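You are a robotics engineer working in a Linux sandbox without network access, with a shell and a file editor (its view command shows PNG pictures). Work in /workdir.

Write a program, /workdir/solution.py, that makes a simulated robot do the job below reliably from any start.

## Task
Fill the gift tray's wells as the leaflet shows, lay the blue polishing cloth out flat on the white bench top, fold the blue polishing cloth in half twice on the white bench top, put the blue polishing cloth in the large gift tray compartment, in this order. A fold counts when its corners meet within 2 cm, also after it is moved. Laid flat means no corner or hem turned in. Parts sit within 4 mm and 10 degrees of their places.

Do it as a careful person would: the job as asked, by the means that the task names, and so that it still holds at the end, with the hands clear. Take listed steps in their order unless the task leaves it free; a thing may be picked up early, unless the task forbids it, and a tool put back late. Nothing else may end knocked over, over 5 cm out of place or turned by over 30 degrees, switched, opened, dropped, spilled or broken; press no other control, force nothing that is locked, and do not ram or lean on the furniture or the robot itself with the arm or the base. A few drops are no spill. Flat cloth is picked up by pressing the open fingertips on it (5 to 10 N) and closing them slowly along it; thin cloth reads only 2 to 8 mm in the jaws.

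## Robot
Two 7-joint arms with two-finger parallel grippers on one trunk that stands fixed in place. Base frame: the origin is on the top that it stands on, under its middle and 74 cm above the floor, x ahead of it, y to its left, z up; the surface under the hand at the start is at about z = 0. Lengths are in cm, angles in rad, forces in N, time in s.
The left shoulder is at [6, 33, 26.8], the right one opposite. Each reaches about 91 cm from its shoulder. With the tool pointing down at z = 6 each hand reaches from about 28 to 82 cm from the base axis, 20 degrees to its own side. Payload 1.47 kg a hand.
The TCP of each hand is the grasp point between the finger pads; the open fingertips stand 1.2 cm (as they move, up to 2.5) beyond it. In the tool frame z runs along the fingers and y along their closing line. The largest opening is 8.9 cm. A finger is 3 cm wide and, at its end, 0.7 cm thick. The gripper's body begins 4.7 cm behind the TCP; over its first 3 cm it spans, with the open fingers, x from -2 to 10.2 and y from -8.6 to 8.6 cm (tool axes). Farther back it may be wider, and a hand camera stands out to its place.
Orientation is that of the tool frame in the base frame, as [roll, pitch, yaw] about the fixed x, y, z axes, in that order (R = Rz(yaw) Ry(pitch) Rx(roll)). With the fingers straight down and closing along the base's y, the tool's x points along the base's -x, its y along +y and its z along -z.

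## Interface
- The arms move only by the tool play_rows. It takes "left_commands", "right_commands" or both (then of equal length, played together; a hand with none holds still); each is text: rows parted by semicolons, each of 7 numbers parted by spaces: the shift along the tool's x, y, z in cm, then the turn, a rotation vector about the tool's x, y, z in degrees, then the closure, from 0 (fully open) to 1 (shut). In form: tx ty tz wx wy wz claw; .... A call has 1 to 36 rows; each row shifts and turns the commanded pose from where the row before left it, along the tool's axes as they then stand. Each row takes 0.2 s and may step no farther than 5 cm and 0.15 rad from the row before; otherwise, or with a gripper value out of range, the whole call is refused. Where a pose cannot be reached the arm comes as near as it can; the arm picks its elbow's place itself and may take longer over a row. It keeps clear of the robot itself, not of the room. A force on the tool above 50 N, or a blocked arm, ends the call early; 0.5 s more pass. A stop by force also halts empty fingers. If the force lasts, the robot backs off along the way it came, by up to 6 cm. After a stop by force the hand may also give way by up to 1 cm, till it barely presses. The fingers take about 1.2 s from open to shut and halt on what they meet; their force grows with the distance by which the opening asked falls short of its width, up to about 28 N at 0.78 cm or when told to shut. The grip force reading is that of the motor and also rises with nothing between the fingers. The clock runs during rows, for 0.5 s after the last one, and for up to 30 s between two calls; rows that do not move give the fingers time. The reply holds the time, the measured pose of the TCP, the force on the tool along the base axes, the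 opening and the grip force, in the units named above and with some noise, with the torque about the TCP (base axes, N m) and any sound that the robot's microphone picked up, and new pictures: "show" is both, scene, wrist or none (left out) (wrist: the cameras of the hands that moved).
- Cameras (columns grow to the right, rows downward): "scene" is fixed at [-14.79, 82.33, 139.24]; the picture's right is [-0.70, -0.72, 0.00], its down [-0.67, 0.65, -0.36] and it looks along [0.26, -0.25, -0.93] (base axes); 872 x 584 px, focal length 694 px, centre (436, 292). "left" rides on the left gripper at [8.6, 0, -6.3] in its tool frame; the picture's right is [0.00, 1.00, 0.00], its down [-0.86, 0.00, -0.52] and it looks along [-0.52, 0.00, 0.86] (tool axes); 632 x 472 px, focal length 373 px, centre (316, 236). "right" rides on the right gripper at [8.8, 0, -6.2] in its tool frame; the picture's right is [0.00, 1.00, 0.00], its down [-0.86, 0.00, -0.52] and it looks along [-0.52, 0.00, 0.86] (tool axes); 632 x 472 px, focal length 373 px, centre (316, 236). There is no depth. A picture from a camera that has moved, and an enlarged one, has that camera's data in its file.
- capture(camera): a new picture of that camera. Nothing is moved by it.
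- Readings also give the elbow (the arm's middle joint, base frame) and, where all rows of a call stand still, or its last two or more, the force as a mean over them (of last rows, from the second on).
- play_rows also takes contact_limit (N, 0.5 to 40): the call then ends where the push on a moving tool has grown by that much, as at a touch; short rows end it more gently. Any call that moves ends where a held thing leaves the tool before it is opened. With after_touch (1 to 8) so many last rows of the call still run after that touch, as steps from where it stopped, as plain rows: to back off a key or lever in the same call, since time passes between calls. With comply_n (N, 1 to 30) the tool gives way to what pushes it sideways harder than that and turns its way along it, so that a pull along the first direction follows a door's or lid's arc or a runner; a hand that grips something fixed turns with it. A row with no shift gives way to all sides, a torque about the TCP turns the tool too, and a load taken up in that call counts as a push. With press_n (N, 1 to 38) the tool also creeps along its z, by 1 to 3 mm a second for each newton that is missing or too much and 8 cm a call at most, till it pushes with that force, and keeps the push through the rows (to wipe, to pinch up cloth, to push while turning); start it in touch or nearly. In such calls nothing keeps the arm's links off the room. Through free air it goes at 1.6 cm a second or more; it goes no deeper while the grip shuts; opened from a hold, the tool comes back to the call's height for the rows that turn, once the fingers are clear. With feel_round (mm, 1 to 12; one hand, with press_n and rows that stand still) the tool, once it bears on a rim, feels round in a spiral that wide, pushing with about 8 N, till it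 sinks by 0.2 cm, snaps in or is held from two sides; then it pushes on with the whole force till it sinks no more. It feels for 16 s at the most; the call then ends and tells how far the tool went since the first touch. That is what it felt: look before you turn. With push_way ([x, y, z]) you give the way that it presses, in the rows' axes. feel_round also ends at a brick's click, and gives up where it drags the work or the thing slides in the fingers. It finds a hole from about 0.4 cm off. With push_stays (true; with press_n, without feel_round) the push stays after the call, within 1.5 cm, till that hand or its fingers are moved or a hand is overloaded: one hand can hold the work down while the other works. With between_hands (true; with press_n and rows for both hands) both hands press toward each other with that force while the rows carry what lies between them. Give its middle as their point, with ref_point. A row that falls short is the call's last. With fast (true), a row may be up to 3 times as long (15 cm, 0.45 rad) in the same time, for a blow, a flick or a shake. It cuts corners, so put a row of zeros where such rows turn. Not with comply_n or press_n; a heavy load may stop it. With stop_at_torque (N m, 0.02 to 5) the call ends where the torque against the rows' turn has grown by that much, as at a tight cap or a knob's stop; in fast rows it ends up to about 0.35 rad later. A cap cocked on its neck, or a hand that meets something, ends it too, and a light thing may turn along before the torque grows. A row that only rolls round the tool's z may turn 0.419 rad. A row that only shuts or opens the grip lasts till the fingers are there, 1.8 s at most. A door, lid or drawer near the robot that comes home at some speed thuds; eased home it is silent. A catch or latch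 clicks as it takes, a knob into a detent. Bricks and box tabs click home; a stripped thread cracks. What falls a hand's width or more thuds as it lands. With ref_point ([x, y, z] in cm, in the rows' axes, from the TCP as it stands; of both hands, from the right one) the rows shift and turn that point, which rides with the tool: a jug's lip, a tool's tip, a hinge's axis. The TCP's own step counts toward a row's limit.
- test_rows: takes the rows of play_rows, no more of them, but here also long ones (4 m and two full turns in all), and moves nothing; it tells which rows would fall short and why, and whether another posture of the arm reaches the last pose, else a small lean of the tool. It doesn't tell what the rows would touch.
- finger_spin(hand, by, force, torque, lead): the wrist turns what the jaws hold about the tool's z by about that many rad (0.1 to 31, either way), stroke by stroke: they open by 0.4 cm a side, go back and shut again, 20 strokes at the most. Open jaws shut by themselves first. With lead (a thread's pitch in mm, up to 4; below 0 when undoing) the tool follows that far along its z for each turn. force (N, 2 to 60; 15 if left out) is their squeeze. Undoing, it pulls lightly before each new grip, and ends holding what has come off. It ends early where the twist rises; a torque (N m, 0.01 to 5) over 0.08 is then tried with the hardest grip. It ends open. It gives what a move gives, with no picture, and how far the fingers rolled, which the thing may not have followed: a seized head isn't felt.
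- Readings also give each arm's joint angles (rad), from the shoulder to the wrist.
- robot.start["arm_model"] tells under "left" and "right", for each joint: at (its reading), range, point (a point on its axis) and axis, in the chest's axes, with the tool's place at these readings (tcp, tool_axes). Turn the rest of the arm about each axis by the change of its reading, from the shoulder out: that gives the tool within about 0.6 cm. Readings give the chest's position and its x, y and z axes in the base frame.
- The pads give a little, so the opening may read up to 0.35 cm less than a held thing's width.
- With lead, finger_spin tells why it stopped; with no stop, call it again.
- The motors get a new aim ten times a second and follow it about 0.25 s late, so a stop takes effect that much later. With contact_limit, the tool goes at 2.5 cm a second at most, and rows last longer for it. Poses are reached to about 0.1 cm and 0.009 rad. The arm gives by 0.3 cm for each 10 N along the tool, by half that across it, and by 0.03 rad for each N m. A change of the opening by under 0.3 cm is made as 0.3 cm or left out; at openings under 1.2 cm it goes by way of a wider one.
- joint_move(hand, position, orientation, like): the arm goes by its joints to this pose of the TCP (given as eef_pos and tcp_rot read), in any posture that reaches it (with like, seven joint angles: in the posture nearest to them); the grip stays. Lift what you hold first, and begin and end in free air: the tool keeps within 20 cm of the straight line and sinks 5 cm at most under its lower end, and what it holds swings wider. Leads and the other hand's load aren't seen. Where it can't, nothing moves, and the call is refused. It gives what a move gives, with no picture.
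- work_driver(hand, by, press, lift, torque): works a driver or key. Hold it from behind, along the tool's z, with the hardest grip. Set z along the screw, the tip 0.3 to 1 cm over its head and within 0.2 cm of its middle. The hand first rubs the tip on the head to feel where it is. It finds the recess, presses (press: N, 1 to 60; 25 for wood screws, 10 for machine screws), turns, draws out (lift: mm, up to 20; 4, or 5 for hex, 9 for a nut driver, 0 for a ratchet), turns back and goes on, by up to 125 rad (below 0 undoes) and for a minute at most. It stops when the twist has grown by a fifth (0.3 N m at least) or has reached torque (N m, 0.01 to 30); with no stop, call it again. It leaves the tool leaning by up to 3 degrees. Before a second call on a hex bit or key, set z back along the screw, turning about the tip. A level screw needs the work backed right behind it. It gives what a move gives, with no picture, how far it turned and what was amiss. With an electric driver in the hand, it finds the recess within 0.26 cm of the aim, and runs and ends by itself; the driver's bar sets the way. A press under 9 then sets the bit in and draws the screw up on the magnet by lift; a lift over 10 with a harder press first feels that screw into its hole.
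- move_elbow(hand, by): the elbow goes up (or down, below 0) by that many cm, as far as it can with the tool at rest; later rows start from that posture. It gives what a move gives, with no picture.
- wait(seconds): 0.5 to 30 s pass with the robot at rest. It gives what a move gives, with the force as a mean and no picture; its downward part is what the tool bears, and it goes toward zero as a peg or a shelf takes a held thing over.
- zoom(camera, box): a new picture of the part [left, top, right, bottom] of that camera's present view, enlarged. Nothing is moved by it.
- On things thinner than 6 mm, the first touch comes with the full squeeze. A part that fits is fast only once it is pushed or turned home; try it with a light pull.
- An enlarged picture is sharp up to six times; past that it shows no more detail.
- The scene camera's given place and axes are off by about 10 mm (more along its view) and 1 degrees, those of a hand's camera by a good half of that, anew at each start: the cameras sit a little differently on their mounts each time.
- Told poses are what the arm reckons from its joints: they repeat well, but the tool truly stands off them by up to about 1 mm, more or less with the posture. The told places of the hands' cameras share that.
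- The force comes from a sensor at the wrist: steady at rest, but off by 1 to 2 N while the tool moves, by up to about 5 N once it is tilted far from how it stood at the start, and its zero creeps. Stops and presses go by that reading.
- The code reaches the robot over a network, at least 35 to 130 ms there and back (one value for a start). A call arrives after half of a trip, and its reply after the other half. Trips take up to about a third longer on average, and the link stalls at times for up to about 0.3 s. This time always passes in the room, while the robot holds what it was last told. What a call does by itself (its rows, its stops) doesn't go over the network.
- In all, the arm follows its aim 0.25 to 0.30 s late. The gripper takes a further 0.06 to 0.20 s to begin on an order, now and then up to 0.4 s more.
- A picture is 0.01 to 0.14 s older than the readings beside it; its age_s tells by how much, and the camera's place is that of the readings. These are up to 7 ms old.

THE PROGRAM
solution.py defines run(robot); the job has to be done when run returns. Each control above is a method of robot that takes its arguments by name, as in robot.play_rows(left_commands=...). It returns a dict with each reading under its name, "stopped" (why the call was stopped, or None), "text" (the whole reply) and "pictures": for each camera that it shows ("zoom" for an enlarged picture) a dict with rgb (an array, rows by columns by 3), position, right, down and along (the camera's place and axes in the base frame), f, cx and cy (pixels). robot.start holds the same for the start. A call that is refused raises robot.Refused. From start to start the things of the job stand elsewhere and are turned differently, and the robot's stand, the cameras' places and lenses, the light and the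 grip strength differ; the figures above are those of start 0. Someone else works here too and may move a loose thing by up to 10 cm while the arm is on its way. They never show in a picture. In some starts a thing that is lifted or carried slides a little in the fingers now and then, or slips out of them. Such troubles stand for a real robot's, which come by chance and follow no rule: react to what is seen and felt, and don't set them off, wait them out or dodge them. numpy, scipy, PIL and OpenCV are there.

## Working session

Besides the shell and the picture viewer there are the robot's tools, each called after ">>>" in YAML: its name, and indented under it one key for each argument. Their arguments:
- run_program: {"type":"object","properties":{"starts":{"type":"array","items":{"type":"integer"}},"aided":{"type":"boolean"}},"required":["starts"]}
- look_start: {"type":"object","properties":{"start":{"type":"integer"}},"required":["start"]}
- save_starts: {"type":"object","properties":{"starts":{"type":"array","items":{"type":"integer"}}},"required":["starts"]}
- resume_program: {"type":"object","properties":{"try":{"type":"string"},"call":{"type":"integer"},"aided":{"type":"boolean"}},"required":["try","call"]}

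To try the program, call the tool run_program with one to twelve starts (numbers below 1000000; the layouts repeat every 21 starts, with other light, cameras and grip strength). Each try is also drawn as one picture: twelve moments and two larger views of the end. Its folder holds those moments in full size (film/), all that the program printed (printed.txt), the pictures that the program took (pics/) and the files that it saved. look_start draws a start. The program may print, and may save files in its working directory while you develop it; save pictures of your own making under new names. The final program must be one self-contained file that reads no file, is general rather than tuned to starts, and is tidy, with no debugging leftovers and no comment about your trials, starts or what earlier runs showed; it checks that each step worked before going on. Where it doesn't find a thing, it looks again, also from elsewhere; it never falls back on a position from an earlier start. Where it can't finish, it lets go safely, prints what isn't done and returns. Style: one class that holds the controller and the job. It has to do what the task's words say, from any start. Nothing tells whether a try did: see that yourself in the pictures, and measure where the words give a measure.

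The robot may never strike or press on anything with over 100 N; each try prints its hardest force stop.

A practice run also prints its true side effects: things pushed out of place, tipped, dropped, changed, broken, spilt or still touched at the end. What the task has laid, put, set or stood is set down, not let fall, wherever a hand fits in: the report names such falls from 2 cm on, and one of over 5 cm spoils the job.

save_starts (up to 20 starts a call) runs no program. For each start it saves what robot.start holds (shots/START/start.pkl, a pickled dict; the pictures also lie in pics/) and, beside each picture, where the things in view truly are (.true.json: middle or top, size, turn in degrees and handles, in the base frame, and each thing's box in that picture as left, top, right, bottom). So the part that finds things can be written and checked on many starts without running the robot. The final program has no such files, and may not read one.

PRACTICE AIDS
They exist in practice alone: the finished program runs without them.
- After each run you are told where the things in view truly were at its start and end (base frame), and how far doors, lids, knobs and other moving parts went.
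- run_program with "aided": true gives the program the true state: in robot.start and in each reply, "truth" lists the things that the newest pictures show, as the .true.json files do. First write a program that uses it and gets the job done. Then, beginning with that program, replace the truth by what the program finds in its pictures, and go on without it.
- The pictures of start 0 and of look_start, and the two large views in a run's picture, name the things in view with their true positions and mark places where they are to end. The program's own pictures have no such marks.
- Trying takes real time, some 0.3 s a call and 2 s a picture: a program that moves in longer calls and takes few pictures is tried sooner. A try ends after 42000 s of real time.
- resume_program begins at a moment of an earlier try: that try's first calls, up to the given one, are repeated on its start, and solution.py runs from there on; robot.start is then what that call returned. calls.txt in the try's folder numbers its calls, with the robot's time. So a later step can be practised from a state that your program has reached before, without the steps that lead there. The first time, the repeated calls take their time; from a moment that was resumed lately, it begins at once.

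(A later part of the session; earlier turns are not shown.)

```bash
cd /workdir && cat src/60_cloth.py
```

```text
    # ------------------------------------------------------------------ handling cloth

    def see_cloth(self, hand=LEFT, whole=True, first=()):
        """The cloth's shape, from as many views as it takes to see some or the whole of it."""
        known, cloth = 0, None
        self.go_home(hand)
        for view in self.look_from(hand, np.array([*first, *LOOKOUTS[hand]], float)):
            cells, places = cloth_cells(view)
            known = np.where(known == 0, np.sign(cells), known)
            mask = largest_patch(cv2.morphologyEx(np.uint8(known > 0), cv2.MORPH_OPEN, np.ones((3, 3))))
            unseen = (cv2.dilate(mask, np.ones((9, 9))) > 0) & cv2.erode(np.uint8(known == 0), np.ones((3, 3)))
            cloth = shape_of(mask, places) if mask.sum() > 3000 else None
            if cloth and not (whole and unseen.any()):
                break
        self.go_home(hand)
        if cloth is None:
            raise RuntimeError("the cloth wasn't found")
        return cloth

    def tips(self, hand):
        """The hand's pose, with the place of its shut fingertips for that of the TCP."""
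        pose = self.pose(hand)
        return np.r_[pose[:3] + fingertip(0.2) * axes_of(pose)[:, 2], pose[3:]]

    def steer(self, hands, waypoints, step=2.5, opening=None):
        """Lead the fingertips through waypoints (one per hand in each), turning and leaning the wrists as the room demands."""
        def rated(tips):
            poses = [[tip_pose(tip, max(tip[2], 0.1 + 0.025 * length(tip[4:])), tip[3], tip[4:], opening or self.width(hand))
                      for hand, tip in zip(hands, pair)] for pair in tips]
            paths = dict(zip(hands, self.steps([np.array([*map(self.pose, hands)]), *np.array(poses)], step).swapaxes(0, 1)))
            margins = self.margins(paths, opening)
            cost = (np.maximum(0.4 - margins, 0) ** 2).sum() + 0.01 * abs(tips - waypoints).sum()
            return SimpleNamespace(tips=tips, paths=paths, cost=cost, least=margins.min())

        best = rated(np.array(waypoints))
        for _ in range(400):
            if best.least > 0:
                break
            tips = best.tips.copy()
            tips[self.random.integers(len(tips)), self.random.integers(len(hands)), 3:] += self.random.normal(0, [2, 4, 4])
            best = min(best, rated(tips), key=lambda option: option.cost)
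        if best.least < -0.8:
            raise RuntimeError("no room to move the cloth")
        self.follow(best.paths, opening)

    def touch_down(self, tips, yaws, depth, opening, stroke, hover=4.5):
        """Set the fingertips on tips of the cloth, the inner finger this deep in, with room for an inward stroke."""
        ways = {}
        for hand, tip in tips.items():
            inward = toward(tip.inward)
            xy = tip.xy + (depth - opening / 2) * inward
            lows = [self.unwound(hand, tip_pose(xy, 0.9, tip.inward + turn, width=opening)) for turn in (-90, 90, -100, -110, -70)]
            plans = [[tip_pose(xy, hover, low[3], low[4:] + lean, opening), low, shifted(low, stroke * inward, -0.7)]
                     for low in lows for lean in [(0, 0), (-12, 0), (-22, 4), (9, -5)]]
            costs = [abs(wrap(low[3] - yaws[hand])) / 30 + abs(wrap(low[3] - tip.inward, 90)) / 10 for _, low, _ in plans]
            ways[hand] = self.best_way(hand, plans, opening, costs=np.array(costs), least=-0.7)[:2]
            self.travel(hand, ways[hand][0], opening)
        self.play({hand: np.linspace(*way, int(1.6 * hover))[1:] for hand, way in ways.items()}, contact_limit=4)
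        self.play({hand: np.linspace(way[1], shifted(way[1], z=-1.5), 6) for hand, way in ways.items()}, contact_limit=3)

    def pinch(self, spots, opening, sweep):
        """Press on the bench and close the fingers slowly, moving inward by this share of what they close."""
        openings = np.r_[[opening] * 3, np.arange(opening, 1.1, -0.4), 0, 0, 0]
        sweeps = sweep * (opening - np.r_[opening, openings[:-1]])
        self.play({hand: [shifted(self.pose(hand), by * toward(spot.inward)) for by in sweeps] for hand, spot in spots.items()},
                  openings, press_n=8)
        return self.holds_cloth(spots)

    def bite(self, tips, yaws, depth=3.3, hover=4.5):
        """Pinch up the very edge of the cloth: the outer finger sweeps it against the inner.

        Tells whether all hands hold some; if not, all let go again.
        """
        opening = depth + 1.3
        self.touch_down(tips, yaws, depth, opening, opening / 2, hover)
        if self.pinch(tips, opening, 0.5):
            return True
        self.lay_edge({hand: tip.inward + 180 for hand, tip in tips.items()})
        return False

    def holds_cloth(self, hands):
        return min(map(self.width, hands)) > 0.08

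    def lift_off(self, hands):
        """Raise the fingers, leaning the wrists homeward and so away from the sill."""
        starts = {hand: self.tips(hand) for hand in hands}
        self.steer(hands, [[pose_at(start, max(z, start[2]), start[3], start[4:] + lean * unit(HOME[hand][:2] - start[:2]))
                            for hand, start in starts.items()] for z, lean in [(1.5, 0), (2.5, 10), (5.0, 18)]])

    def lay_edge(self, outwards):
        """Let go of the tips and nudge them over outward, then stroke out the crease that the pinch has left."""
        starts = {hand: self.tips(hand) for hand in outwards}
        self.play({hand: [self.pose(hand)] * 2 for hand in outwards}, 4.0)
        self.steer(outwards, [[pose_at(starts[hand][:2] + out * toward(way), z, starts[hand][3]) for hand, way in outwards.items()]
                              for out, z in [(2.5, 1.3), (2.5, 2.0), (-1.5, 2.0)]], 0.8)
        with suppress(RuntimeError):
            self.stroke({hand: SimpleNamespace(xy=starts[hand][:2] + 3.8 * toward(way), inward=way + 180) for hand, way in outwards.items()})
        self.lift_off(outwards)

    def stroke(self, tips, depth=6.0):
        """Hold the cloth down with the inner finger while the outer one, opening, skims over the tip."""
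        openings = np.r_[[1.3] * 5, np.arange(1.3, depth + 0.5, 0.4), [depth + 0.5] * 3]
        asides, paths = np.array([0, 3, -3, 6, -6]), {}
        for hand, tip in tips.items():
            inward, yaw = toward(tip.inward), self.pose(hand)[3]
            ways = [[tip_pose(tip.xy + (depth - opening / 2) * inward, z, yaw + wrap(tip.inward + 90 - yaw, 180),
                              turned([np.degrees(0.25 / (opening + 0.7)), aside], tip.inward), opening)
                     for z, opening in [(1.6, 1.3), (0.75, 1.3), *((0.35, opening) for opening in openings)]] for aside in asides]
            paths[hand] = self.best_way(hand, ways, 4.0, costs=0.5 * abs(asides), least=-0.7)
        self.follow({hand: [*np.linspace(self.pose(hand), path[0], 6), *np.linspace(*path[:2], 4)] for hand, path in paths.items()}, 1.3)
        self.play({hand: path[2:] for hand, path in paths.items()}, openings, press_n=4)

    def release(self, hands):
        self.play({hand: [self.pose(hand)] for hand in hands}, 4.5)
        self.lift_off(hands)

    # ------------------------------------------------------------------ spreading the cloth

    @staticmethod
    def abreast(along, z, apart, yaws, splay=0.0, back=0.0):
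        """Fingertip poses side by side in the lane, with yaws counted from it and the wrists leaning apart and back."""
        middle = min(0.0, 12 - apart / 2) * (along > 0)
        return [pose_at(in_lane(along, middle + side * apart / 2), z, LANE[2] + yaw, turned([-back, side * splay], LANE[2]))
                for side, yaw in zip(SIDE.values(), yaws)]

    def hands_apart(self):
        return length(self.tips(LEFT)[:3] - self.tips(RIGHT)[:3])

    def hang(self, yaws, most):
        """Lift the cloth over the near end of the lane and draw it taut, this far at most. Gives its width there."""
        apart = np.clip(self.hands_apart() - 3, 17.0, 20.0)
        lift = [[raised(self.tips(hand), 3.0) for hand in SIDE], self.abreast(-7, 14, apart, yaws, 20)]
        self.steer(SIDE, lift * (self.tips(LEFT)[2] < 14).item() + [self.abreast(-16, 29, apart, yaws, 30)])
        for hand in SIDE:
            if self.twist(hand) > 0.9:
                self.now.update(self.robot.move_elbow(hand=hand, by=30))
        way, gains = toward(LANE[2] + 90), np.arange(0.0, (most - apart) / 2, 0.2)
        taut = self.play({hand: [shifted(self.pose(hand), SIDE[hand] * gain * way) for gain in gains] for hand in SIDE}, contact_limit=2.0)
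        if not self.holds_cloth(SIDE):
            raise RuntimeError("the cloth slipped out of the fingers")
        return self.hands_apart() - 1.0 * taut

    def draw_out(self, cloth):
        """Let the cloth hang from one tip and lay it out lengthwise, so that a corner trails behind."""
        tips = [tip_of(cloth, cloth.outline @ toward(angle)) for angle in range(0, 360, 30)]
        tips.sort(key=lambda tip: max(0, abs(length(tip.xy - SHOULDER[LEFT][:2]) - 33) - 9) - length(tip.xy - cloth.middle) + self.random.normal())
        self.travel(RIGHT, PARKED)
        for tip in tips:
            with suppress(RuntimeError):
                self.bite({LEFT: tip}, {LEFT: -120}, hover=7.5)
                break
        if self.opening[LEFT] > 0:
            raise RuntimeError("the cloth couldn't be pinched")
        yaw = LANE[2] - 70
        self.steer([LEFT], [[raised(self.tips(LEFT), 9)], [pose_at((31, 37), 42, yaw)], [pose_at((30, 6), 42, yaw)]], 3.5)
        self.steer([LEFT], [[pose_at(xy, z, yaw)] for xy, z in [((30, 9), 36), ((32, 42), 4), ((32.5, 48), 1)]])

    def take_trailing_corner(self, hand, yaw, depths, reach):
        for depth in depths:
            cloth = self.see_cloth(hand, whole=False)
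            if self.bite({hand: tip_of(cloth, reach(cloth.outline))}, {hand: yaw}, depth, 6.0):
                return
        raise RuntimeError("a corner of the cloth couldn't be pinched")

    def lay_by_hem(self, hanging=(-90, -90), landing=(-45, -135)):
        """With two neighbouring corners in hand, let the cloth hang and lay it down the lane."""
        apart = self.hang(hanging, 26.0)
        way = [(-14, 26, 0, 30), (-9, 22, 0, 30), (0, 12, 0.25, 25), (7, 5, 0.7, 12), (10.8, 2, 1, 0)]
        self.steer(SIDE, [self.abreast(along, z, apart - share, np.add(hanging, share * np.subtract(landing, hanging)), splay)
                          for along, z, share, splay in way])
        self.lay_edge({hand: LANE[2] + yaw + 90 for hand, yaw in zip(SIDE, landing)})

    def open_out(self, cloth):
        """Find two neighbouring corners by letting the cloth hang, and lay it out from them.

        Hung from any point, its lowest point is a corner; hung from both, it is a neighbour of that corner.
        """
        self.draw_out(cloth)
        self.take_trailing_corner(RIGHT, -10, (3.5, 4.2, 4.9), lambda outline: length(outline - self.tips(LEFT)[:2]))
        yaws = (-70, -160)
        apart = self.hang(yaws, 29.0)
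        self.steer(SIDE, [self.abreast(along, z, apart, yaws, splay, back)
                          for along, z, splay, back in [(-15, 20, 25, 0), (1, 7, 10, 10), (14, 1, 0, 20)]])
        self.release([LEFT])
        self.take_trailing_corner(LEFT, LANE[2] - 90, (3.3, 3.8, 4.4), lambda outline: -outline @ toward(LANE[2]))
        self.lay_by_hem((-90, -215), (-45, -235))

    def stand_back(self):
        """Lay any cloth that is held down the lane, and go home."""
        holding = [hand for hand in SIDE if self.opening[hand] == 0]
        if any(self.tips(hand)[2] > 4 for hand in holding):
            ends = dict(zip(SIDE, self.abreast(9, 2, np.clip(self.hands_apart() - 2, 17, 24), (-70, -130))))
            self.steer(holding, [[ends[hand] for hand in holding]])
        if holding:
            self.release(holding)
        low = [hand for hand in SIDE if self.tips(hand)[2] < 3.0]
        if low:
            self.lift_off(low)
        for hand in (RIGHT, LEFT):
            self.go_home(hand)

    def lay_again(self, cloth):
        """Take the two near corners, which trailed last time, and lay the cloth out from them."""
        corners = {hand: corner_flaw(cloth, tip.inward + 180, 1.5) for hand, tip in zip(SIDE, corners_of(cloth)[:1:-1])}
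        if self.bite(corners, {hand: LANE[2] - 90 - 45 * SIDE[hand] for hand in SIDE}):
            self.lay_by_hem()

    @contextmanager
    def hand_at(self, hand, flaw):
        """Bring a hand in low from the middle of the lane, so as to pass under the sill, and take it back the same way."""
        self.go_home(OTHER[hand])
        if self.twist(hand) > 0.7:
            self.go_home(hand)
        hub, start, end = in_lane(-1.5), *(flaw.xy + inside * toward(flaw.inward) for inside in (7.7, 3.0))
        stops = [(xy, z, lean_to_reach(xy) * (hand == LEFT)) for xy, z in [(hub, 4), (hub, 2), (start, 1), (end, 0)]]
        yaws = [self.unwound(hand, pose_at(start, 0, flaw.inward + turn))[3] for turn in (-90, 90)]
        above = self.best_way(hand, [[tip_pose(xy, z, yaw, lean) for xy, z, lean in stops] for yaw in yaws], 1.3)[0]
        self.travel(hand, above, 1.3)
        way = [[pose_at(hub, 2.4, above[3])], [pose_at(start, 2.0, above[3], stops[2][2])]]
        self.steer([hand], way)
        try:
            yield
        finally:
            self.steer([hand], [*way[::-1], [pose_at(hub, 5.0, above[3], 18 * unit(HOME[hand][:2] - hub))]], opening=1.3)

    def stroke_out(self, hand, flaw):
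        """Unroll a flap that lies on top of the cloth, or as much of it as the fingers span."""
        self.stroke({hand: SimpleNamespace(xy=flaw.xy + max(0, 2 * flaw.lack - 6.6) * toward(flaw.inward), inward=flaw.inward)}, 8.3)
        self.steer([hand], [[raised(self.tips(hand), 2.9)]])

    def smooth_hems(self, cloth):
        """Stroke each turned-in hem of the opened cloth for as long as that helps. Gives its new shape."""
        for turn in (0, 90, -90):
            before = np.inf
            while cloth.area > 0.8 * CLOTH_SIDE ** 2:
                flaws = hem_flaws(cloth, turn)
                lack = sum(flaw.lack for flaw in flaws)
                if not 0 < lack < 0.75 * before:
                    break
                for flaw in flaws:
                    hand = RIGHT if max(flaw.xy + 4 * toward(flaw.inward)) < 30 else LEFT
                    with suppress(RuntimeError), self.hand_at(hand, flaw):
                        self.stroke_out(hand, flaw)
                self.stand_back()
                before, cloth = lack, self.see_cloth()
        return cloth

    def along_diagonal(self, corner, places, opening=None):
        """Lead the left fingertips, closing along a corner's diagonal, through places of [depth, height] on it."""
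        yaw = self.pose(LEFT)[3] + wrap(corner.inward + 90 - self.pose(LEFT)[3], 180)
        spots = [(corner.xy + depth * toward(corner.inward), z) for depth, z in places]
        self.steer([LEFT], [[pose_at(xy, z, yaw, lean_to_reach(xy))] for xy, z in spots], 1.2, opening)

    def see_corner(self, corner):
        """Look at a corner from close by: across its tip for what it lacks, and from farther in for the tip's height."""
        sights = []
        for depth in (3.0, 0.4):
            self.along_diagonal(corner, [(corner.lack + depth, 2.3)] * 2, 7.5)
            view = self.look(LEFT)
            cells, places = top_view(view, view.blue * view.clear, self.pose(LEFT)[:2], 7, 0.0, 0.05)
            mask = largest_patch(cv2.morphologyEx(np.uint8(cells > 0.15), cv2.MORPH_OPEN, np.ones((3, 3))))
            if not mask.any():
                raise RuntimeError("the cloth's corner wasn't where it had been seen")
            seen = corner_flaw(shape_of(mask, places), corner.inward + 180)
            sights.append([seen.xy @ toward(seen.inward) + seen.lack, view.origin[:2] @ toward(seen.inward)])
        parallax, baseline = np.diff(sights, axis=0)[0]
        seen.height = view.origin[2] * parallax / max(parallax - baseline, 1.0)
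        return seen

    def uncurl(self, corner):
        """Take a raised tip by its faces and turn it over like a page, which bends its crease the other way."""
        depth = np.interp(corner.lack, [1.1, 2.0], [0.3, 1.6])
        self.along_diagonal(corner, [(depth, 2.3)] * 4 + [(depth, 0.6)], 3.4)
        openings = np.r_[np.arange(3.4, 1.1, -0.4), 0, 0, 0]
        sweeps = 1.7 - np.r_[3.4, openings[:-1]] / 2
        self.play({LEFT: [shifted(self.pose(LEFT), by * toward(corner.inward)) for by in sweeps]}, openings)
        if self.holds_cloth([LEFT]):
            self.along_diagonal(corner, [(3, 2), (10, 2.4), *[(11, 0.5)] * 3, (10, 2.4), (3, 2), (2.2, 1.6)])
        self.grip(LEFT, 3.4)
        self.along_diagonal(corner, [(2.2, 2.3)])

    def sharpen(self, corner, most, highest):
        """Stroke out a turned corner and uncurl a raised one. Tells whether its lack and height end within these bounds."""
        corner.height = 0.0
        with suppress(RuntimeError), self.hand_at(LEFT, corner):
            corner = self.see_corner(corner)
            for _ in range(3):
                before = corner.lack
                if corner.lack > (1.35 if corner.height > 0.75 else 0.85):
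                    self.stroke_out(LEFT, corner)
                    corner = self.see_corner(corner)
                if corner.lack < 2.2 and corner.height > min(highest, np.interp(corner.lack, [0.3, 0.75], [1.7, 0.75])):
                    self.uncurl(corner)
                    corner = self.see_corner(corner)
                if corner.lack > before - 0.15:
                    break
        return corner.lack < most and corner.height < highest

    def fold_reach(self, frame):
        """How far from the flat cloth's middle the left hand has room to pinch it for the fold; None if it has none."""
        for reach in self.fold_grips[0] - np.array([0.0, 0.7, 1.4]):
            pinch = tip_pose(frame.middle + turned([0, reach], frame.heading), 0.2, frame.heading - 90)
            if self.margin({LEFT: [pinch, pinch]}, 4.0) > 0.2:
                return reach
        return None

    def lies_flat(self, cloth, tolerance):
        """Whether the cloth lies square and at its full size in the lane, with room for the hands to fold it."""
        frame = frame_of(cloth)
        lack = max([frame.stray - 1.0, *(flaw.lack for turn in (0, 90, 180, 270) for flaw in hem_flaws(cloth, turn))])
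        in_place = length(frame.middle - LANE[:2]) < 5.0 and self.fold_reach(frame) is not None
        return in_place and lack < tolerance + 0.6 and frame.skew < 2.2

    def finish_off(self, cloth, tolerance):
        """Put right the hems and corners of the opened cloth. Tells whether it then lies flat."""
        cloth = self.smooth_hems(cloth)
        left, right = corners_of(cloth)[:2]
        corners = [corner_flaw(cloth, heading(left.xy - right.xy) + turn) for turn in (-45, -135, 45, 135)]
        # The near corners have to lie the lower, since they are drawn over the bench in the fold.
        return (all([self.sharpen(corner, tolerance + 0.15, tolerance + 1.0) for corner in corners[:2]])
                and self.lies_flat(self.see_cloth(), tolerance)
                and all(self.sharpen(corner, tolerance, tolerance + 0.25) for corner in corners[2:]))

    def spread_cloth(self):
        """Work the cloth until it lies flat in the lane, and give its frame."""
        layings = 0
        for tolerance in self.tolerances:
            self.stand_back()
            cloth = self.see_cloth()
            if cloth.area > 0.8 * CLOTH_SIDE ** 2:
                flat = self.finish_off(cloth, tolerance)
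                self.stand_back()
                cloth = self.see_cloth()
                if flat and self.lies_flat(cloth, tolerance):
                    return frame_of(cloth)
            corners = corners_of(cloth)
            opened = cloth.area > 0.49 * CLOTH_SIDE ** 2 and length(corners[2].xy - corners[3].xy) > 18
            layings = layings + 1 if opened and layings < (9 if cloth.area > 0.9 * CLOTH_SIDE ** 2 else 3) else 0
            try:
                (self.lay_again if layings else self.open_out)(cloth)
            except RuntimeError:
                layings *= 3
        raise RuntimeError("the cloth couldn't be laid flat")
```

```bash
cd /workdir && cat src/30_core.py src/40_look.py; cat dev/dbg.py dev/e39.py dev/e50.py dev/e50r.py
```

```text
class GiftPacker:
    """The two-arm controller and the job. A step that can't go on raises RuntimeError."""

    def __init__(self, robot):
        self.robot = robot
        self.now = dict(robot.start)
        self.opening = {hand: self.now[hand + "_width"] for hand in SHOULDER}
        self.mount = {hand: np.zeros(7) for hand in SHOULDER}
        self.load = {hand: [] for hand in SHOULDER}
        self.white = {}
        self.tray = None
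        self.leaflet = None
        self.clutter = {}
        self.loose = []
        self.filled = set()
        self.done = 0
        self.tolerances = iter(FLAT_TOLERANCES)
        self.fold_grips = list(FOLD_GRIPS)
        self.random = np.random.default_rng(0)

    # ------------------------------------------------------------------ motion

    def pose(self, hand):
        """The measured pose, its yaw counted the way the last joint is wound."""
        axes = Rotation.from_euler("xyz", self.now[hand + "_tcp_rot"]).as_matrix()
        pose = pose_of(self.now[hand + "_eef_pos"], axes)
        spin = np.degrees(self.now[hand + "_joint angles"][6]) * (1 if hand == LEFT else -1)
        near = heading(pose[:2] - SHOULDER[hand][:2]) - 180 + spin
        pose[3] = near + wrap(pose[3] - near)
        return pose

    def width(self, hand):
        return self.now[hand + "_width"]

    def twist(self, hand):
        """How far the upper arm is twisted, in rad."""
        return abs(self.now[hand + "_joint angles"][2])

    @staticmethod
    def unwound(hand, pose):
        """The same pose with the yaw that lies within the last joint's range."""
        middle = heading(pose[:2] - SHOULDER[hand][:2]) - 180
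        return pose_at(pose, pose[2], middle + wrap(pose[3] - middle), pose[4:])

    @staticmethod
    def steps(waypoints, step=4.0, turn=7.5):
        """Poses along straight legs, the first left out. A waypoint may hold a pose per hand."""
        poses = []
        for a, b in zip(waypoints, waypoints[1:]):
            change = np.asarray(b) - a
            count = max(1, np.ceil(length(change[..., :3]).max() / step), np.ceil(length(change[..., 3:]).max() / turn))
            poses.extend(np.linspace(a, b, int(count) + 1)[1:])
        return np.array(poses)

    def room_distance(self, points):
        """Distance from points to the furniture, the robot's columns and the things on the bench."""
        flat = points[..., :2]
        gaps = [BACK_WALL_X - points[..., 0], SIDE_WALL_Y - points[..., 1], box_distance(points, *SILL) - 0.5,
                length(flat) - 4.5]
        girth = np.interp(points[..., 2], [2, 4, 7, 15], [6.8, 5.8, 5.8, 7.3])
        gaps += [np.maximum(length(flat - shoulder[:2]) - girth, points[..., 2] - 30) for shoulder in SHOULDER.values()]
        if self.leaflet is not None:
            local = turned(flat - self.leaflet[:2], -self.leaflet[2])
            face = 0.454 * points[..., 2] - 0.891 * local[..., 0]
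            beyond = np.stack([face, abs(local[..., 1]) - 21.0, points[..., 2] - 26.5], -1)
            gaps.append(box_distance(beyond, -1e3, 0) - 0.3)
        return np.min(gaps, 0)

    def clutter_distance(self, points, ignore=()):
        """Distance from points to the tray and to the loose things, each a set of upright cylinders."""
        gaps = [np.full(points.shape[:-1], 99.0)]
        if self.tray is not None and "tray" not in ignore:
            local = np.dstack([turned(points[..., :2] - self.tray[:2], -self.tray[2]), points[..., 2]])
            gaps.append(box_distance(local, [*-TRAY_HALF, -9], [*TRAY_HALF, TRAY_RIM]))
        upright = [(part.kind, part.xy, part.floor) for part in self.loose if "parts" not in ignore]
        upright += [(WELLS[index].kind, self.on_tray(WELLS[index].xy), TRAY_FLOOR) for index in self.filled]
        cylinders = [[*xy, PARTS[kind].width * (0.62 if kind == "brooch" else 0.5), floor + PARTS[kind].height]
                     for kind, xy, floor in upright]
        cylinders += [row for name, rows in self.clutter.items() if name not in ignore for row in rows]
        if cylinders:
            x, y, radius, height = np.transpose(cylinders)
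            low = points[..., 2] < height.max() + 8
            near = points[low][:, None]
            distance = np.maximum(length(near[..., :2] - np.c_[x, y]) - radius, near[..., 2] - height)
            gaps[0][low] = distance.min(1)
        return np.min(gaps, 0)

    def on_tray(self, local):
        return self.tray[:2] + turned(local, self.tray[2])

    def margins(self, paths, width=None, ignore=()):
        """The room that the arms have at each pose of their paths; below zero it can't be taken."""
        arms = {hand: sweep(hand, self.now[hand + "_joint angles"], paths.get(hand, [self.pose(hand)]),
                            width if width and hand in paths else self.width(hand), self.load[hand]) for hand in SHOULDER}
        left, right = arms.values()
        apart = length(left.centres[:, :, None] - right.centres[:, None]) - left.radii[:, None] - right.radii
        gaps = [apart.min((1, 2))]
        for arm in map(arms.get, paths):
            distance = np.minimum(self.room_distance(arm.centres), self.clutter_distance(arm.centres, ignore))
            sill = (box_distance(arm.centres, *SILL) - arm.radii - 0.5).min(1)
            gaps += [arm.room, (distance - arm.radii).min(1), 3 * sill]
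        return np.min(gaps, 0)

    def margin(self, ways, width=None, ignore=()):
        """The least room along each hand's waypoints, not counting the way to the first."""
        waypoints = np.stack(list(ways.values()), 1)
        lead = self.steps([np.array([self.pose(hand) for hand in ways]), waypoints[0]], 8.0, 25.0)
        poses = np.array([*lead, *self.steps(waypoints, 1.5)])
        return self.margins(dict(zip(ways, poses.swapaxes(0, 1))), width, ignore)[len(lead) - 1:].min()

    def play(self, paths, openings=None, **options):
        """Run the hands through equally many poses. Tells whether the rows were stopped."""
        rows = {}
        for hand, poses in paths.items():
            poses = np.vstack([self.pose(hand), poses])
            axes = axes_of(poses)
            shifts = np.einsum("nij,ni->nj", axes[:-1], np.diff(poses[:, :3], axis=0))
            turns = Rotation.from_matrix(axes[:-1].transpose(0, 2, 1) @ axes[1:]).as_rotvec(degrees=True)
            asked = np.broadcast_to(self.opening[hand] if openings is None else openings, len(shifts))
            self.opening[hand] = asked[-1]
            table = np.c_[shifts, turns, np.clip(1 - asked / OPEN, 0, 1)]
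            rows[hand + "_commands"] = [" ".join(f"{value:.4f}" for value in row) for row in table]
        for first in range(0, len(shifts), 36):
            commands = {key: ";".join(lines[first:first + 36]) for key, lines in rows.items()}
            self.now.update(self.robot.play_rows(**commands, **options))
            if self.now["stopped"]:
                return True
        return False

    def follow(self, paths, openings=None):
        """Play paths that should meet nothing, and check that the hands arrived. Cloth may drop off open fingers."""
        while self.play(paths, openings):
            if "left the tool" not in self.now["stopped"] or any(self.load[hand] or self.opening[hand] == 0 for hand in paths):
                raise RuntimeError(self.now["stopped"])
            passed = sum(length(np.array(poses) - self.pose(hand)) for hand, poses in paths.items()).argmin()
            paths = {hand: poses[passed:] for hand, poses in paths.items()}
        for hand, poses in paths.items():
            if length(self.pose(hand)[:3] - poses[-1][:3]) > 1.5:
                raise RuntimeError(f"the {hand} hand fell short of its goal")

    def move(self, hand, *waypoints, step=3.0, opening=None):
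        self.follow({hand: self.steps([self.pose(hand), *waypoints], step)}, opening)

    def grip(self, hand, opening, rows=1, **options):
        openings = np.linspace(self.opening[hand], opening, rows + 1)[1:]
        self.play({hand: np.tile(self.pose(hand), (rows, 1))}, openings, **options)

    def rest(self, seconds=0.5):
        self.now.update(self.robot.wait(seconds=seconds))

    def route(self, hand, goal, width, ignore=()):
        """Waypoints through free air: the plainest way if it is clear, else one bent until it is."""
        start, base = self.pose(hand), SHOULDER[hand][:2]

        def rated(vias):
            margins = self.margins({hand: self.steps([start, start, *vias, goal], 1.5)}, width, ignore)
            ramp = 0.12 * np.arange(len(margins)) - 0.4
            wanted = np.minimum(1.2, np.minimum(margins[0] + ramp, max(margins[-1], 0.3) + ramp[::-1]))
            return SimpleNamespace(vias=vias, lack=(np.maximum(wanted - margins, 0) ** 2).sum(),
                                   passable=margins.min() > min(-0.3, margins[0] - 0.2, max(margins[-1], -0.7) - 0.1))

        bearing = (heading(start[:2] - base) + heading(goal[:2] - base)) / 2
        hub = base + 29.0 * toward(bearing) if hand == LEFT else [28.0, (start[1] + goal[1]) / 2]
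        aside = turned(unit(goal[:2] - start[:2]), 90)
        plain = [[]] + [[shifted((start + goal) / 2, by * aside)] for by in (5, -5, 10, -10)]
        for z in sorted({max(start[2], goal[2], floor) for floor in (0.0, 10.5, 14.0, 22.0, 30.0)}):
            plain += [[raised(start, z), raised(goal, z)],
                      [raised(start, z), pose_at(hub, z, (start[3] + goal[3]) / 2), raised(goal, z)]]
        plain += [[raised(start, max(start[2], 12)), pose_at(hub, 18, (start[3] + goal[3]) / 2), raised(goal, max(goal[2], 12))]]
        best = None
        for option in map(rated, plain):
            if best is None or option.lack < best.lack:
                best = option
            if best.lack < 0.05:
                break
        for _ in range(400):
            if best.lack < 0.05:
                break
            vias = np.array(best.vias) if len(best.vias) else np.linspace(start, goal, 5)[1:-1]
            vias[self.random.integers(len(vias))] += self.random.normal(0, [2, 2, 2.5, 10, 6, 6]) * self.random.uniform(0.3, 1.5)
            vias[:, 2] = np.maximum(vias[:, 2], min(start[2], goal[2]))
            best = min(best, rated(vias), key=lambda option: option.lack)
        if best.lack >= 0.05 and not best.passable:
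            raise RuntimeError(f"no clear way for the {hand} hand")
        return [*best.vias, goal]

    def travel(self, hand, goal, opening=None, ignore=(), step=4.5):
        way = self.route(hand, goal, self.width(hand) if opening is None else opening, ignore)
        self.move(hand, *way, step=step, opening=opening)

    def go_home(self, hand):
        """Go to the waiting place and there undo the twist that the upper arm has gathered."""
        home = HOME[hand]
        if length(self.pose(hand) - home) > 1.5:
            self.travel(hand, home)
        if self.twist(hand) > 0.2:
            joints = [np.radians(heading(home[:2] - SHOULDER[hand][:2])) * JOINT_SENSE[hand][0], -0.3, 0.0, 2.3, 0.0, 1.1, 0.0]
            self.now.update(self.robot.joint_move(
                hand=hand, position=home[:3].tolist(), orientation=Rotation.from_matrix(axes_of(home)).as_euler("xyz").tolist(),
                like=sweep(hand, joints, np.tile(home, (3, 1)), OPEN, []).joints.tolist()))

    # ------------------------------------------------------------------ seeing

    def view_of(self, hand, picture):
        """A picture's camera, its colour contrasts and the pixels that the fingers leave clear."""
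        image = cv2.GaussianBlur(picture["rgb"].astype(np.float32), (0, 0), 0.8)
        grey = image.min(2)
        white = self.white.setdefault(hand, np.median(image[grey > np.percentile(grey, 60)], 0))
        r, g, b = (image * white.mean() / white).transpose(2, 0, 1)
        view = SimpleNamespace(
            origin=np.array(picture["position"]), axes=np.array([picture[key] for key in ("right", "down", "along")]).T,
            focal=picture["f"], centre=np.array([picture["cx"], picture["cy"]]), mount=self.mount[hand],
            red=contrast(r, g), yellow=contrast(g, b), blue=contrast(b, r), light=g / np.percentile(grey, 85))
        pose, half, tip = self.pose(hand), self.width(hand) / 2, fingertip(self.width(hand))
        fingers = np.zeros(grey.shape, np.uint8)
        for side in (-1, 1):
            box = [[x, side * (half + y), tip - z] for x in (-1.7, 1.7) for y, z in [(-0.3, -0.3), (1.2, -0.3), (-0.3, 7), (3.5, 6)]]
            corners = to_pixels(view, pose[:3] + box @ axes_of(pose).T)
            cv2.fillConvexPoly(fingers, cv2.convexHull(corners.astype(np.int32)), 1)
        view.clear = fingers == 0
        return view

    def look(self, hand):
        self.rest()
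        return self.view_of(hand, self.robot.capture(camera=hand)["pictures"][hand])

    def calibrate(self, views):
        """Find how the left camera sits on its mount, and the tray, from the wells seen from all sides."""
        sightings = well_sightings(views, self.tray, WELLS)
        if len({id(view) for view, _, _ in sightings}) < 4:
            return False
        fit = robust_fit(lambda x: np.r_[well_errors(sightings, x[:3], x[3:]), 0.05 * x[3:]], np.r_[self.tray, np.zeros(7)])
        if np.percentile(abs(fit.fun), 80) > 0.1:
            return False
        self.tray, self.mount[LEFT][:] = fit.x[:3], fit.x[3:]
        return True

    def track_tray(self, view, well):
        """Set the tray's place right by an empty well. Tells whether that was seen about where it should be."""
        sightings = well_sightings([view], self.tray, [well])
        if not sightings:
            return False
        fit = robust_fit(lambda xy: well_errors(sightings, np.r_[xy, self.tray[2]]), self.tray[:2])
        if np.percentile(abs(fit.fun), 80) > 0.1 or length(fit.x - self.tray[:2]) > 1.5:
            return False
        self.tray[:2] = fit.x
        return True

    def floor_at(self, xy):
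        """The height that a part at this place stands on."""
        local = turned(xy - self.tray[:2], -self.tray[2])
        return TRAY_FLOOR if (abs(local) < TRAY_HALF).all() else 0.0

    def in_sight(self, view, xy):
        """Whether this is a place on the bench that neither the leaflet nor the room hides from the view."""
        return xy[0] > FRONT_EDGE_X and self.room_distance(np.linspace([*xy, 2.2], view.origin, 30)).min() > 0.3

    def green_spots(self, view):
        """The places on the bare bench at which a view shows a ring's green band."""
        bands = [to_level(view, pixels, 2.5) for pixels in outlines(view, np.minimum(-view.red, view.yellow), 0.12, convex=True)]
        spots = [band.mean(0) for band in bands if 4 < area(band) < 25]
        return [xy for xy in spots if self.in_sight(view, xy) and self.floor_at(xy) == 0]

    def parts_in(self, view, kinds):
        """The upright parts of these kinds that a view shows, on the bench or the tray."""
        found = []
        for kind in kinds:
            shape = PARTS[kind]
            for pixels in outlines(view, *part_colour(view, kind), convex=kind != "phial"):
                flat = to_level(view, pixels, 2.2)
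                xy = flat.mean(0)
                if not (self.in_sight(view, xy) and 0.12 < area(flat) / shape.width ** 2 < 2.0 and stands_out(view, kind, pixels)):
                    continue
                z = self.floor_at(xy)
                fit = robust_fit(lambda place: part_errors(view, shape, pixels, place, z), xy)
                error = np.percentile(abs(fit.fun), 75)
                if error < 0.13 + 0.001 * length([*xy, 2.2] - view.origin):
                    turn = brooch_heading(view, fit.x, z) if kind == "brooch" else None
                    found.append(SimpleNamespace(kind=kind, xy=fit.x, floor=z, turn=turn))
        return found

    def take_stock(self, view):
        """Note the parts in view as seated or loose. Gives the loose ones."""
        fresh = []
        for part in self.parts_in(view, {well.kind for index, well in enumerate(WELLS) if index not in self.filled}):
            seats = {index for index, well in enumerate(WELLS)
                     if well.kind == part.kind and length(self.on_tray(well.xy) - part.xy) < 0.45}
            self.filled |= seats
            if all(length(self.on_tray(WELLS[index].xy) - part.xy) > 2.0 for index in self.filled):
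                fresh.append(part)
        # A glint of gold on a larger part can pass for a thimble.
        larger = [part for part in fresh + self.loose if part.kind != "thimble"]
        fresh = [part for part in fresh if part.kind != "thimble" or all(length(part.xy - other.xy) > 2.4 for other in larger)]
        self.loose = fresh + [old for old in self.loose if all(length(old.xy - new.xy) > 2.0 for new in fresh)]
        return fresh


import pickle as _pk, time as _tm, sys as _sys, traceback as _tb
np.set_printoptions(precision=2, suppress=True, linewidth=200)
_log = open('log.txt', 'w')
def LOG(*a): print(*a, file=_log, flush=True)
class Spy:
    def __init__(s, robot):
        s.r = robot; s.start = robot.start; s.Refused = robot.Refused; s.n = 0; s.st = dict(robot.start); s.truth = robot.start.get('truth'); s.t0 = _tm.time(); s.job = None
    def __getattr__(s, name):
        f = getattr(s.r, name)
        def call(**k):
            who = '>'.join(x.name for x in _tb.extract_stack()[-7:-1] if x.name not in ('g', 'play', 'follow', 'run', '<module>', 'main', '_run_module_as_main', '_run_code', '<lambda>', '<listcomp>'))
            if _tm.time()-s.t0 > CAP: raise TimeoutError('cap')
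            r = f(**k); s.n += 1
            s.truth = r.get('truth', s.truth)
            if name in ('capture', 'zoom'):
                pic = list(r['pictures'].values())[0]
                _pk.dump({**{a: b for a, b in pic.items() if a != 'rgb'}, 'cam': k['camera'], 'truth': s.truth, 'who': who, 'job': {a: b for a, b in vars(s.job).items() if a not in ('robot', 'now')} if s.job else None,
                          'png': cv2.imencode('.png', pic['rgb'])[1], 'st': {a: b for a, b in s.st.items() if a not in ('pictures', 'truth')}}, open(f'c{s.n:03d}.pkl', 'wb'))
                LOG(f'#{s.n} cap {k["camera"]} {who}')
                if 'see_cloth' in who: s.cloth()
            else:
                s.st.update(r)
                hands = [h for h in ('left', 'right') if h+'_commands' in k or k.get('hand') == h]
                for h in hands:
                    LOG(f"#{s.n} [{_tm.time()-s.t0:.0f}s t={s.st['t']:.0f}] {who} {h[0]} {pose_of(s.st[h+'_eef_pos'], Rotation.from_euler('xyz', s.st[h+'_tcp_rot']).as_matrix())} z={s.st[h+'_eef_pos'][2]} F={np.array(s.st[h+'_contact_force'])} M={np.array(s.st[h+'_moment'])*100} w={s.st[h+"_width"]},g={s.st[h+'_grip_force']} q3,7={s.st[h+'_joint angles'][2]:.1f},{s.st[h+'_joint angles'][6]:.1f}")
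                for h in hands if s.job else []:
                    a = sweep(h, s.st[h+'_joint angles'], [pose_of(s.st[h+'_eef_pos'], Rotation.from_euler('xyz', s.st[h+'_tcp_rot']).as_matrix())], 1, [])
                    d = (box_distance(a.centres, *SILL)-a.radii).min()
                    if d < 0.35: LOG('    !! NEAR SILL %.2f' % d, h, who[-30:])
                for l in r['text'].split('\n'):
                    if not l.startswith(('t:', 'left_', 'right_', 'chest', 'head pan', 'stops so', 'hardest', 'truth')) and ('joints allow' not in l or 'out of reach' in l) and 'push on the' not in l and 'as much as was asked' not in l: LOG('    !!', l.replace("out of reach, approached as far as the arm can", "OOR")[:250])
            return r
        return call
    def things(s, name): return [t for t in s.truth or [] if name in t['name']]
    def cloth(s):
        for t in s.things('polishing cloth'): LOG('CLOTH', t['own_corners'], 'open', t['lies_open'], 'top', t['top_z']); return np.array(t['own_corners'])
def begin(robot):
    spy = Spy(robot); j = GiftPacker(spy); spy.job = j
    for h in SHOULDER:
        if robot.start[h+'_grip_force'] > 5: j.opening[h] = 0.0
    j.clutter['shirt'] = [(20, -8, 11, 11)]
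    return spy, j
def trace(*names):
    def wrapm(name):
        f = getattr(GiftPacker, name)
        def g(*a, **k):
            r = f(*a, **k)
            def fmt(v):
                if isinstance(v, SimpleNamespace): return '{'+' '.join(f'{a}={fmt(b)}' for a, b in vars(v).items() if np.size(b) < 13)+'}'
                if isinstance(v, (list, tuple)): return '['+' '.join(map(fmt, v))+']'
                return f'{v:.2f}' if isinstance(v, (float, np.floating)) else str(v).replace('\n', '')
            LOG('   =', name, fmt(r), a[0].tray if name in ('track_tray', 'calibrate') else '')
            return r
        setattr(GiftPacker, name, g)
    for n in names: wrapm(n)
def guarded(f):
    def run(robot):
        try: f(robot)
        except Exception as e: LOG('FAIL', _tb.format_exc()); print('FAIL', repr(e))
    return run
def snap(*names):
    def wrapm(name):
        f = getattr(GiftPacker, name)
        def g(j, hands, *a, **k):
            r = f(j, hands, *a, **k)
            for h in hands: j.robot.capture(camera=h)
            return r
        setattr(GiftPacker, name, g)
    for n in names: wrapm(n)
def watch(*names):
    play = GiftPacker.play
    def g(j, paths, *a, **k):
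        r = play(j, paths, *a, **k); st = [x.name for x in _tb.extract_stack()]
        if any(all(p in st for p in n.split('>')) for n in names) and 'travel' not in st and 'touch_down' not in st:
            for h in paths: j.robot.capture(camera=h)
            j.robot.cloth()
        return r
    g.__code__ = g.__code__.replace(co_name='g'); GiftPacker.play = g
_fo = frame_of
def frame_of(cloth, *a):
    f = _fo(cloth, *a)
    if hasattr(cloth, 'told'): return f
    cloth.told = 1; LOG('FRAME area %.2f' % (cloth.area/28.7**2), 'mid', f.middle, 'h %.0f' % f.heading, 'sides', f.sides, 'skew %.1f stray %.1f' % (f.skew, f.stray), 'blunt', length(cloth.outline-f.corners[:,None]).min(1)); return f
class suppress:
    def __init__(s, *e): s.e = e
    def __enter__(s): pass
    def __exit__(s, t, e, tb):
        if t and issubclass(t, s.e): return True
def short(j, f):
    C = j.robot.cloth(); out = []
    for c in f.corners:
        i = length(C[:,:2]-c).argmin(); out.append('c%d %.1f z%.1f' % (i, (c-C[i,:2]) @ unit(c-f.middle), C[i,2]))
    LOG('SHORT', ' | '.join(out))
class RuntimeError(RuntimeError):
    def __init__(s, *a): super().__init__(*a); LOG('    !! RAISE', *a, '>'.join(x.name for x in _tb.extract_stack()[-6:-1] if x.name != 'g'))
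_sm = GiftPacker.stroke_out
def _smooth(j, h, flaw): LOG('SMOOTH %d %.1f' % (round(wrap(flaw.inward+180-LANE[2])/45)*45, flaw.lack)); _sm(j, h, flaw)
GiftPacker.stroke_out = _smooth
_sc = GiftPacker.see_corner
def _seec(j, c):
    r = _sc(j, c); C = j.robot.cloth(); t = ''
    if C is not None: i = length(C[:,:2]-r.xy).argmin(); d = turned(C[i,:2]-r.xy, -r.inward); t = 'c%d in %.1f lat %.1f z %.1f' % (i, *d, C[i,2])
    LOG('CORNER %d lack %.2f h %.1f' % (round(wrap(c.inward+180-LANE[2])/45)*45, r.lack, r.height), t); return r
GiftPacker.see_corner = _seec
_uc = GiftPacker.uncurl
def _unc(j, c): LOG('UNCURL'); _uc(j, c)
GiftPacker.uncurl = _unc
_ft = find_tray
def find_tray(v): r = _ft(v); LOG('TRAY', r); return r
CAP = 6000
_fw = GiftPacker.fill_wells
GiftPacker.fill_wells = lambda j: (_fw(j), LOG('FILLED', j.filled))
_fl = GiftPacker.fold_lengthwise
GiftPacker.fold_lengthwise = lambda j, f: (short(j, f), _fl(j, f))
@guarded
def run(robot):
    s, j = begin(robot); j.clutter = {}
    trace('hang', 'bite'); watch('fold_lengthwise>steer', 'fold_across>slip_off', 'fold_across>steer', 'lay_in_tray>move')
    j.work(); print('DONE')
def relay(j, near, middle, turn, side=-5.5, drag=4.0, way=40, rise=1.6, tilt=0):
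    grip = j.take_overhang(near[1] + side)
    offset = grip - near - [7.2, 0]
    hang = length([7.2, 7.2] - offset)
    y = grip[1]
    arc = [(hang + drag - 1, hang + 2), (hang + drag - 1, hang - 1.5), (hang - 1, hang - 3), (0.66 * hang, 0.7 * hang), (0.4 * hang, 0.52 * hang), (2.6, 5.6), (0, 3.2)]
    poses = [tip_pose(middle + turned(offset + d * toward(way), turn), z, turn - 90 + tilt * min(1, d / 8), 70 * toward(turn + 180)) for d, z in arc]
    lift = [tip_pose((x, y + aside), z, -90 + tilt * z / hang, (-70, 0)) for x, aside, z in [(-3, 1 - side / 3, 6), (1, 4 - side / 2, 0.75 * hang), (5, 8 - side, hang + 1)]]
    LOG('MARGIN', j.margin({LEFT: lift + poses}))
    j.move(LEFT, *lift, poses[0], step=2.5)
    j.move(LEFT, *poses[1:], step=1.5)
    j.slip_off([LEFT], toward(turn + 180), rise)
    j.go_home(LEFT)
@guarded
def run(robot):
    s, j = resume(robot); watch('relay>move')
    frame = j.see_folded(2, 0, (3, 49)); near = frame.corners[:2].mean(0) - frame.sides[1::2].mean() * toward(frame.heading)
    relay(j, near, np.array([14.0, near[1]]), 0.0, rise=1.0)
    frame = j.see_folded(2, 0, (16, near[1]))
    near = j.slide_to_edge(frame)[0]
    relay(j, near, j.on_tray(COMPARTMENT + [-0.7, -0.7]), j.tray[2])
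    j.see_folded(2, j.tray[2], j.on_tray(COMPARTMENT))
```

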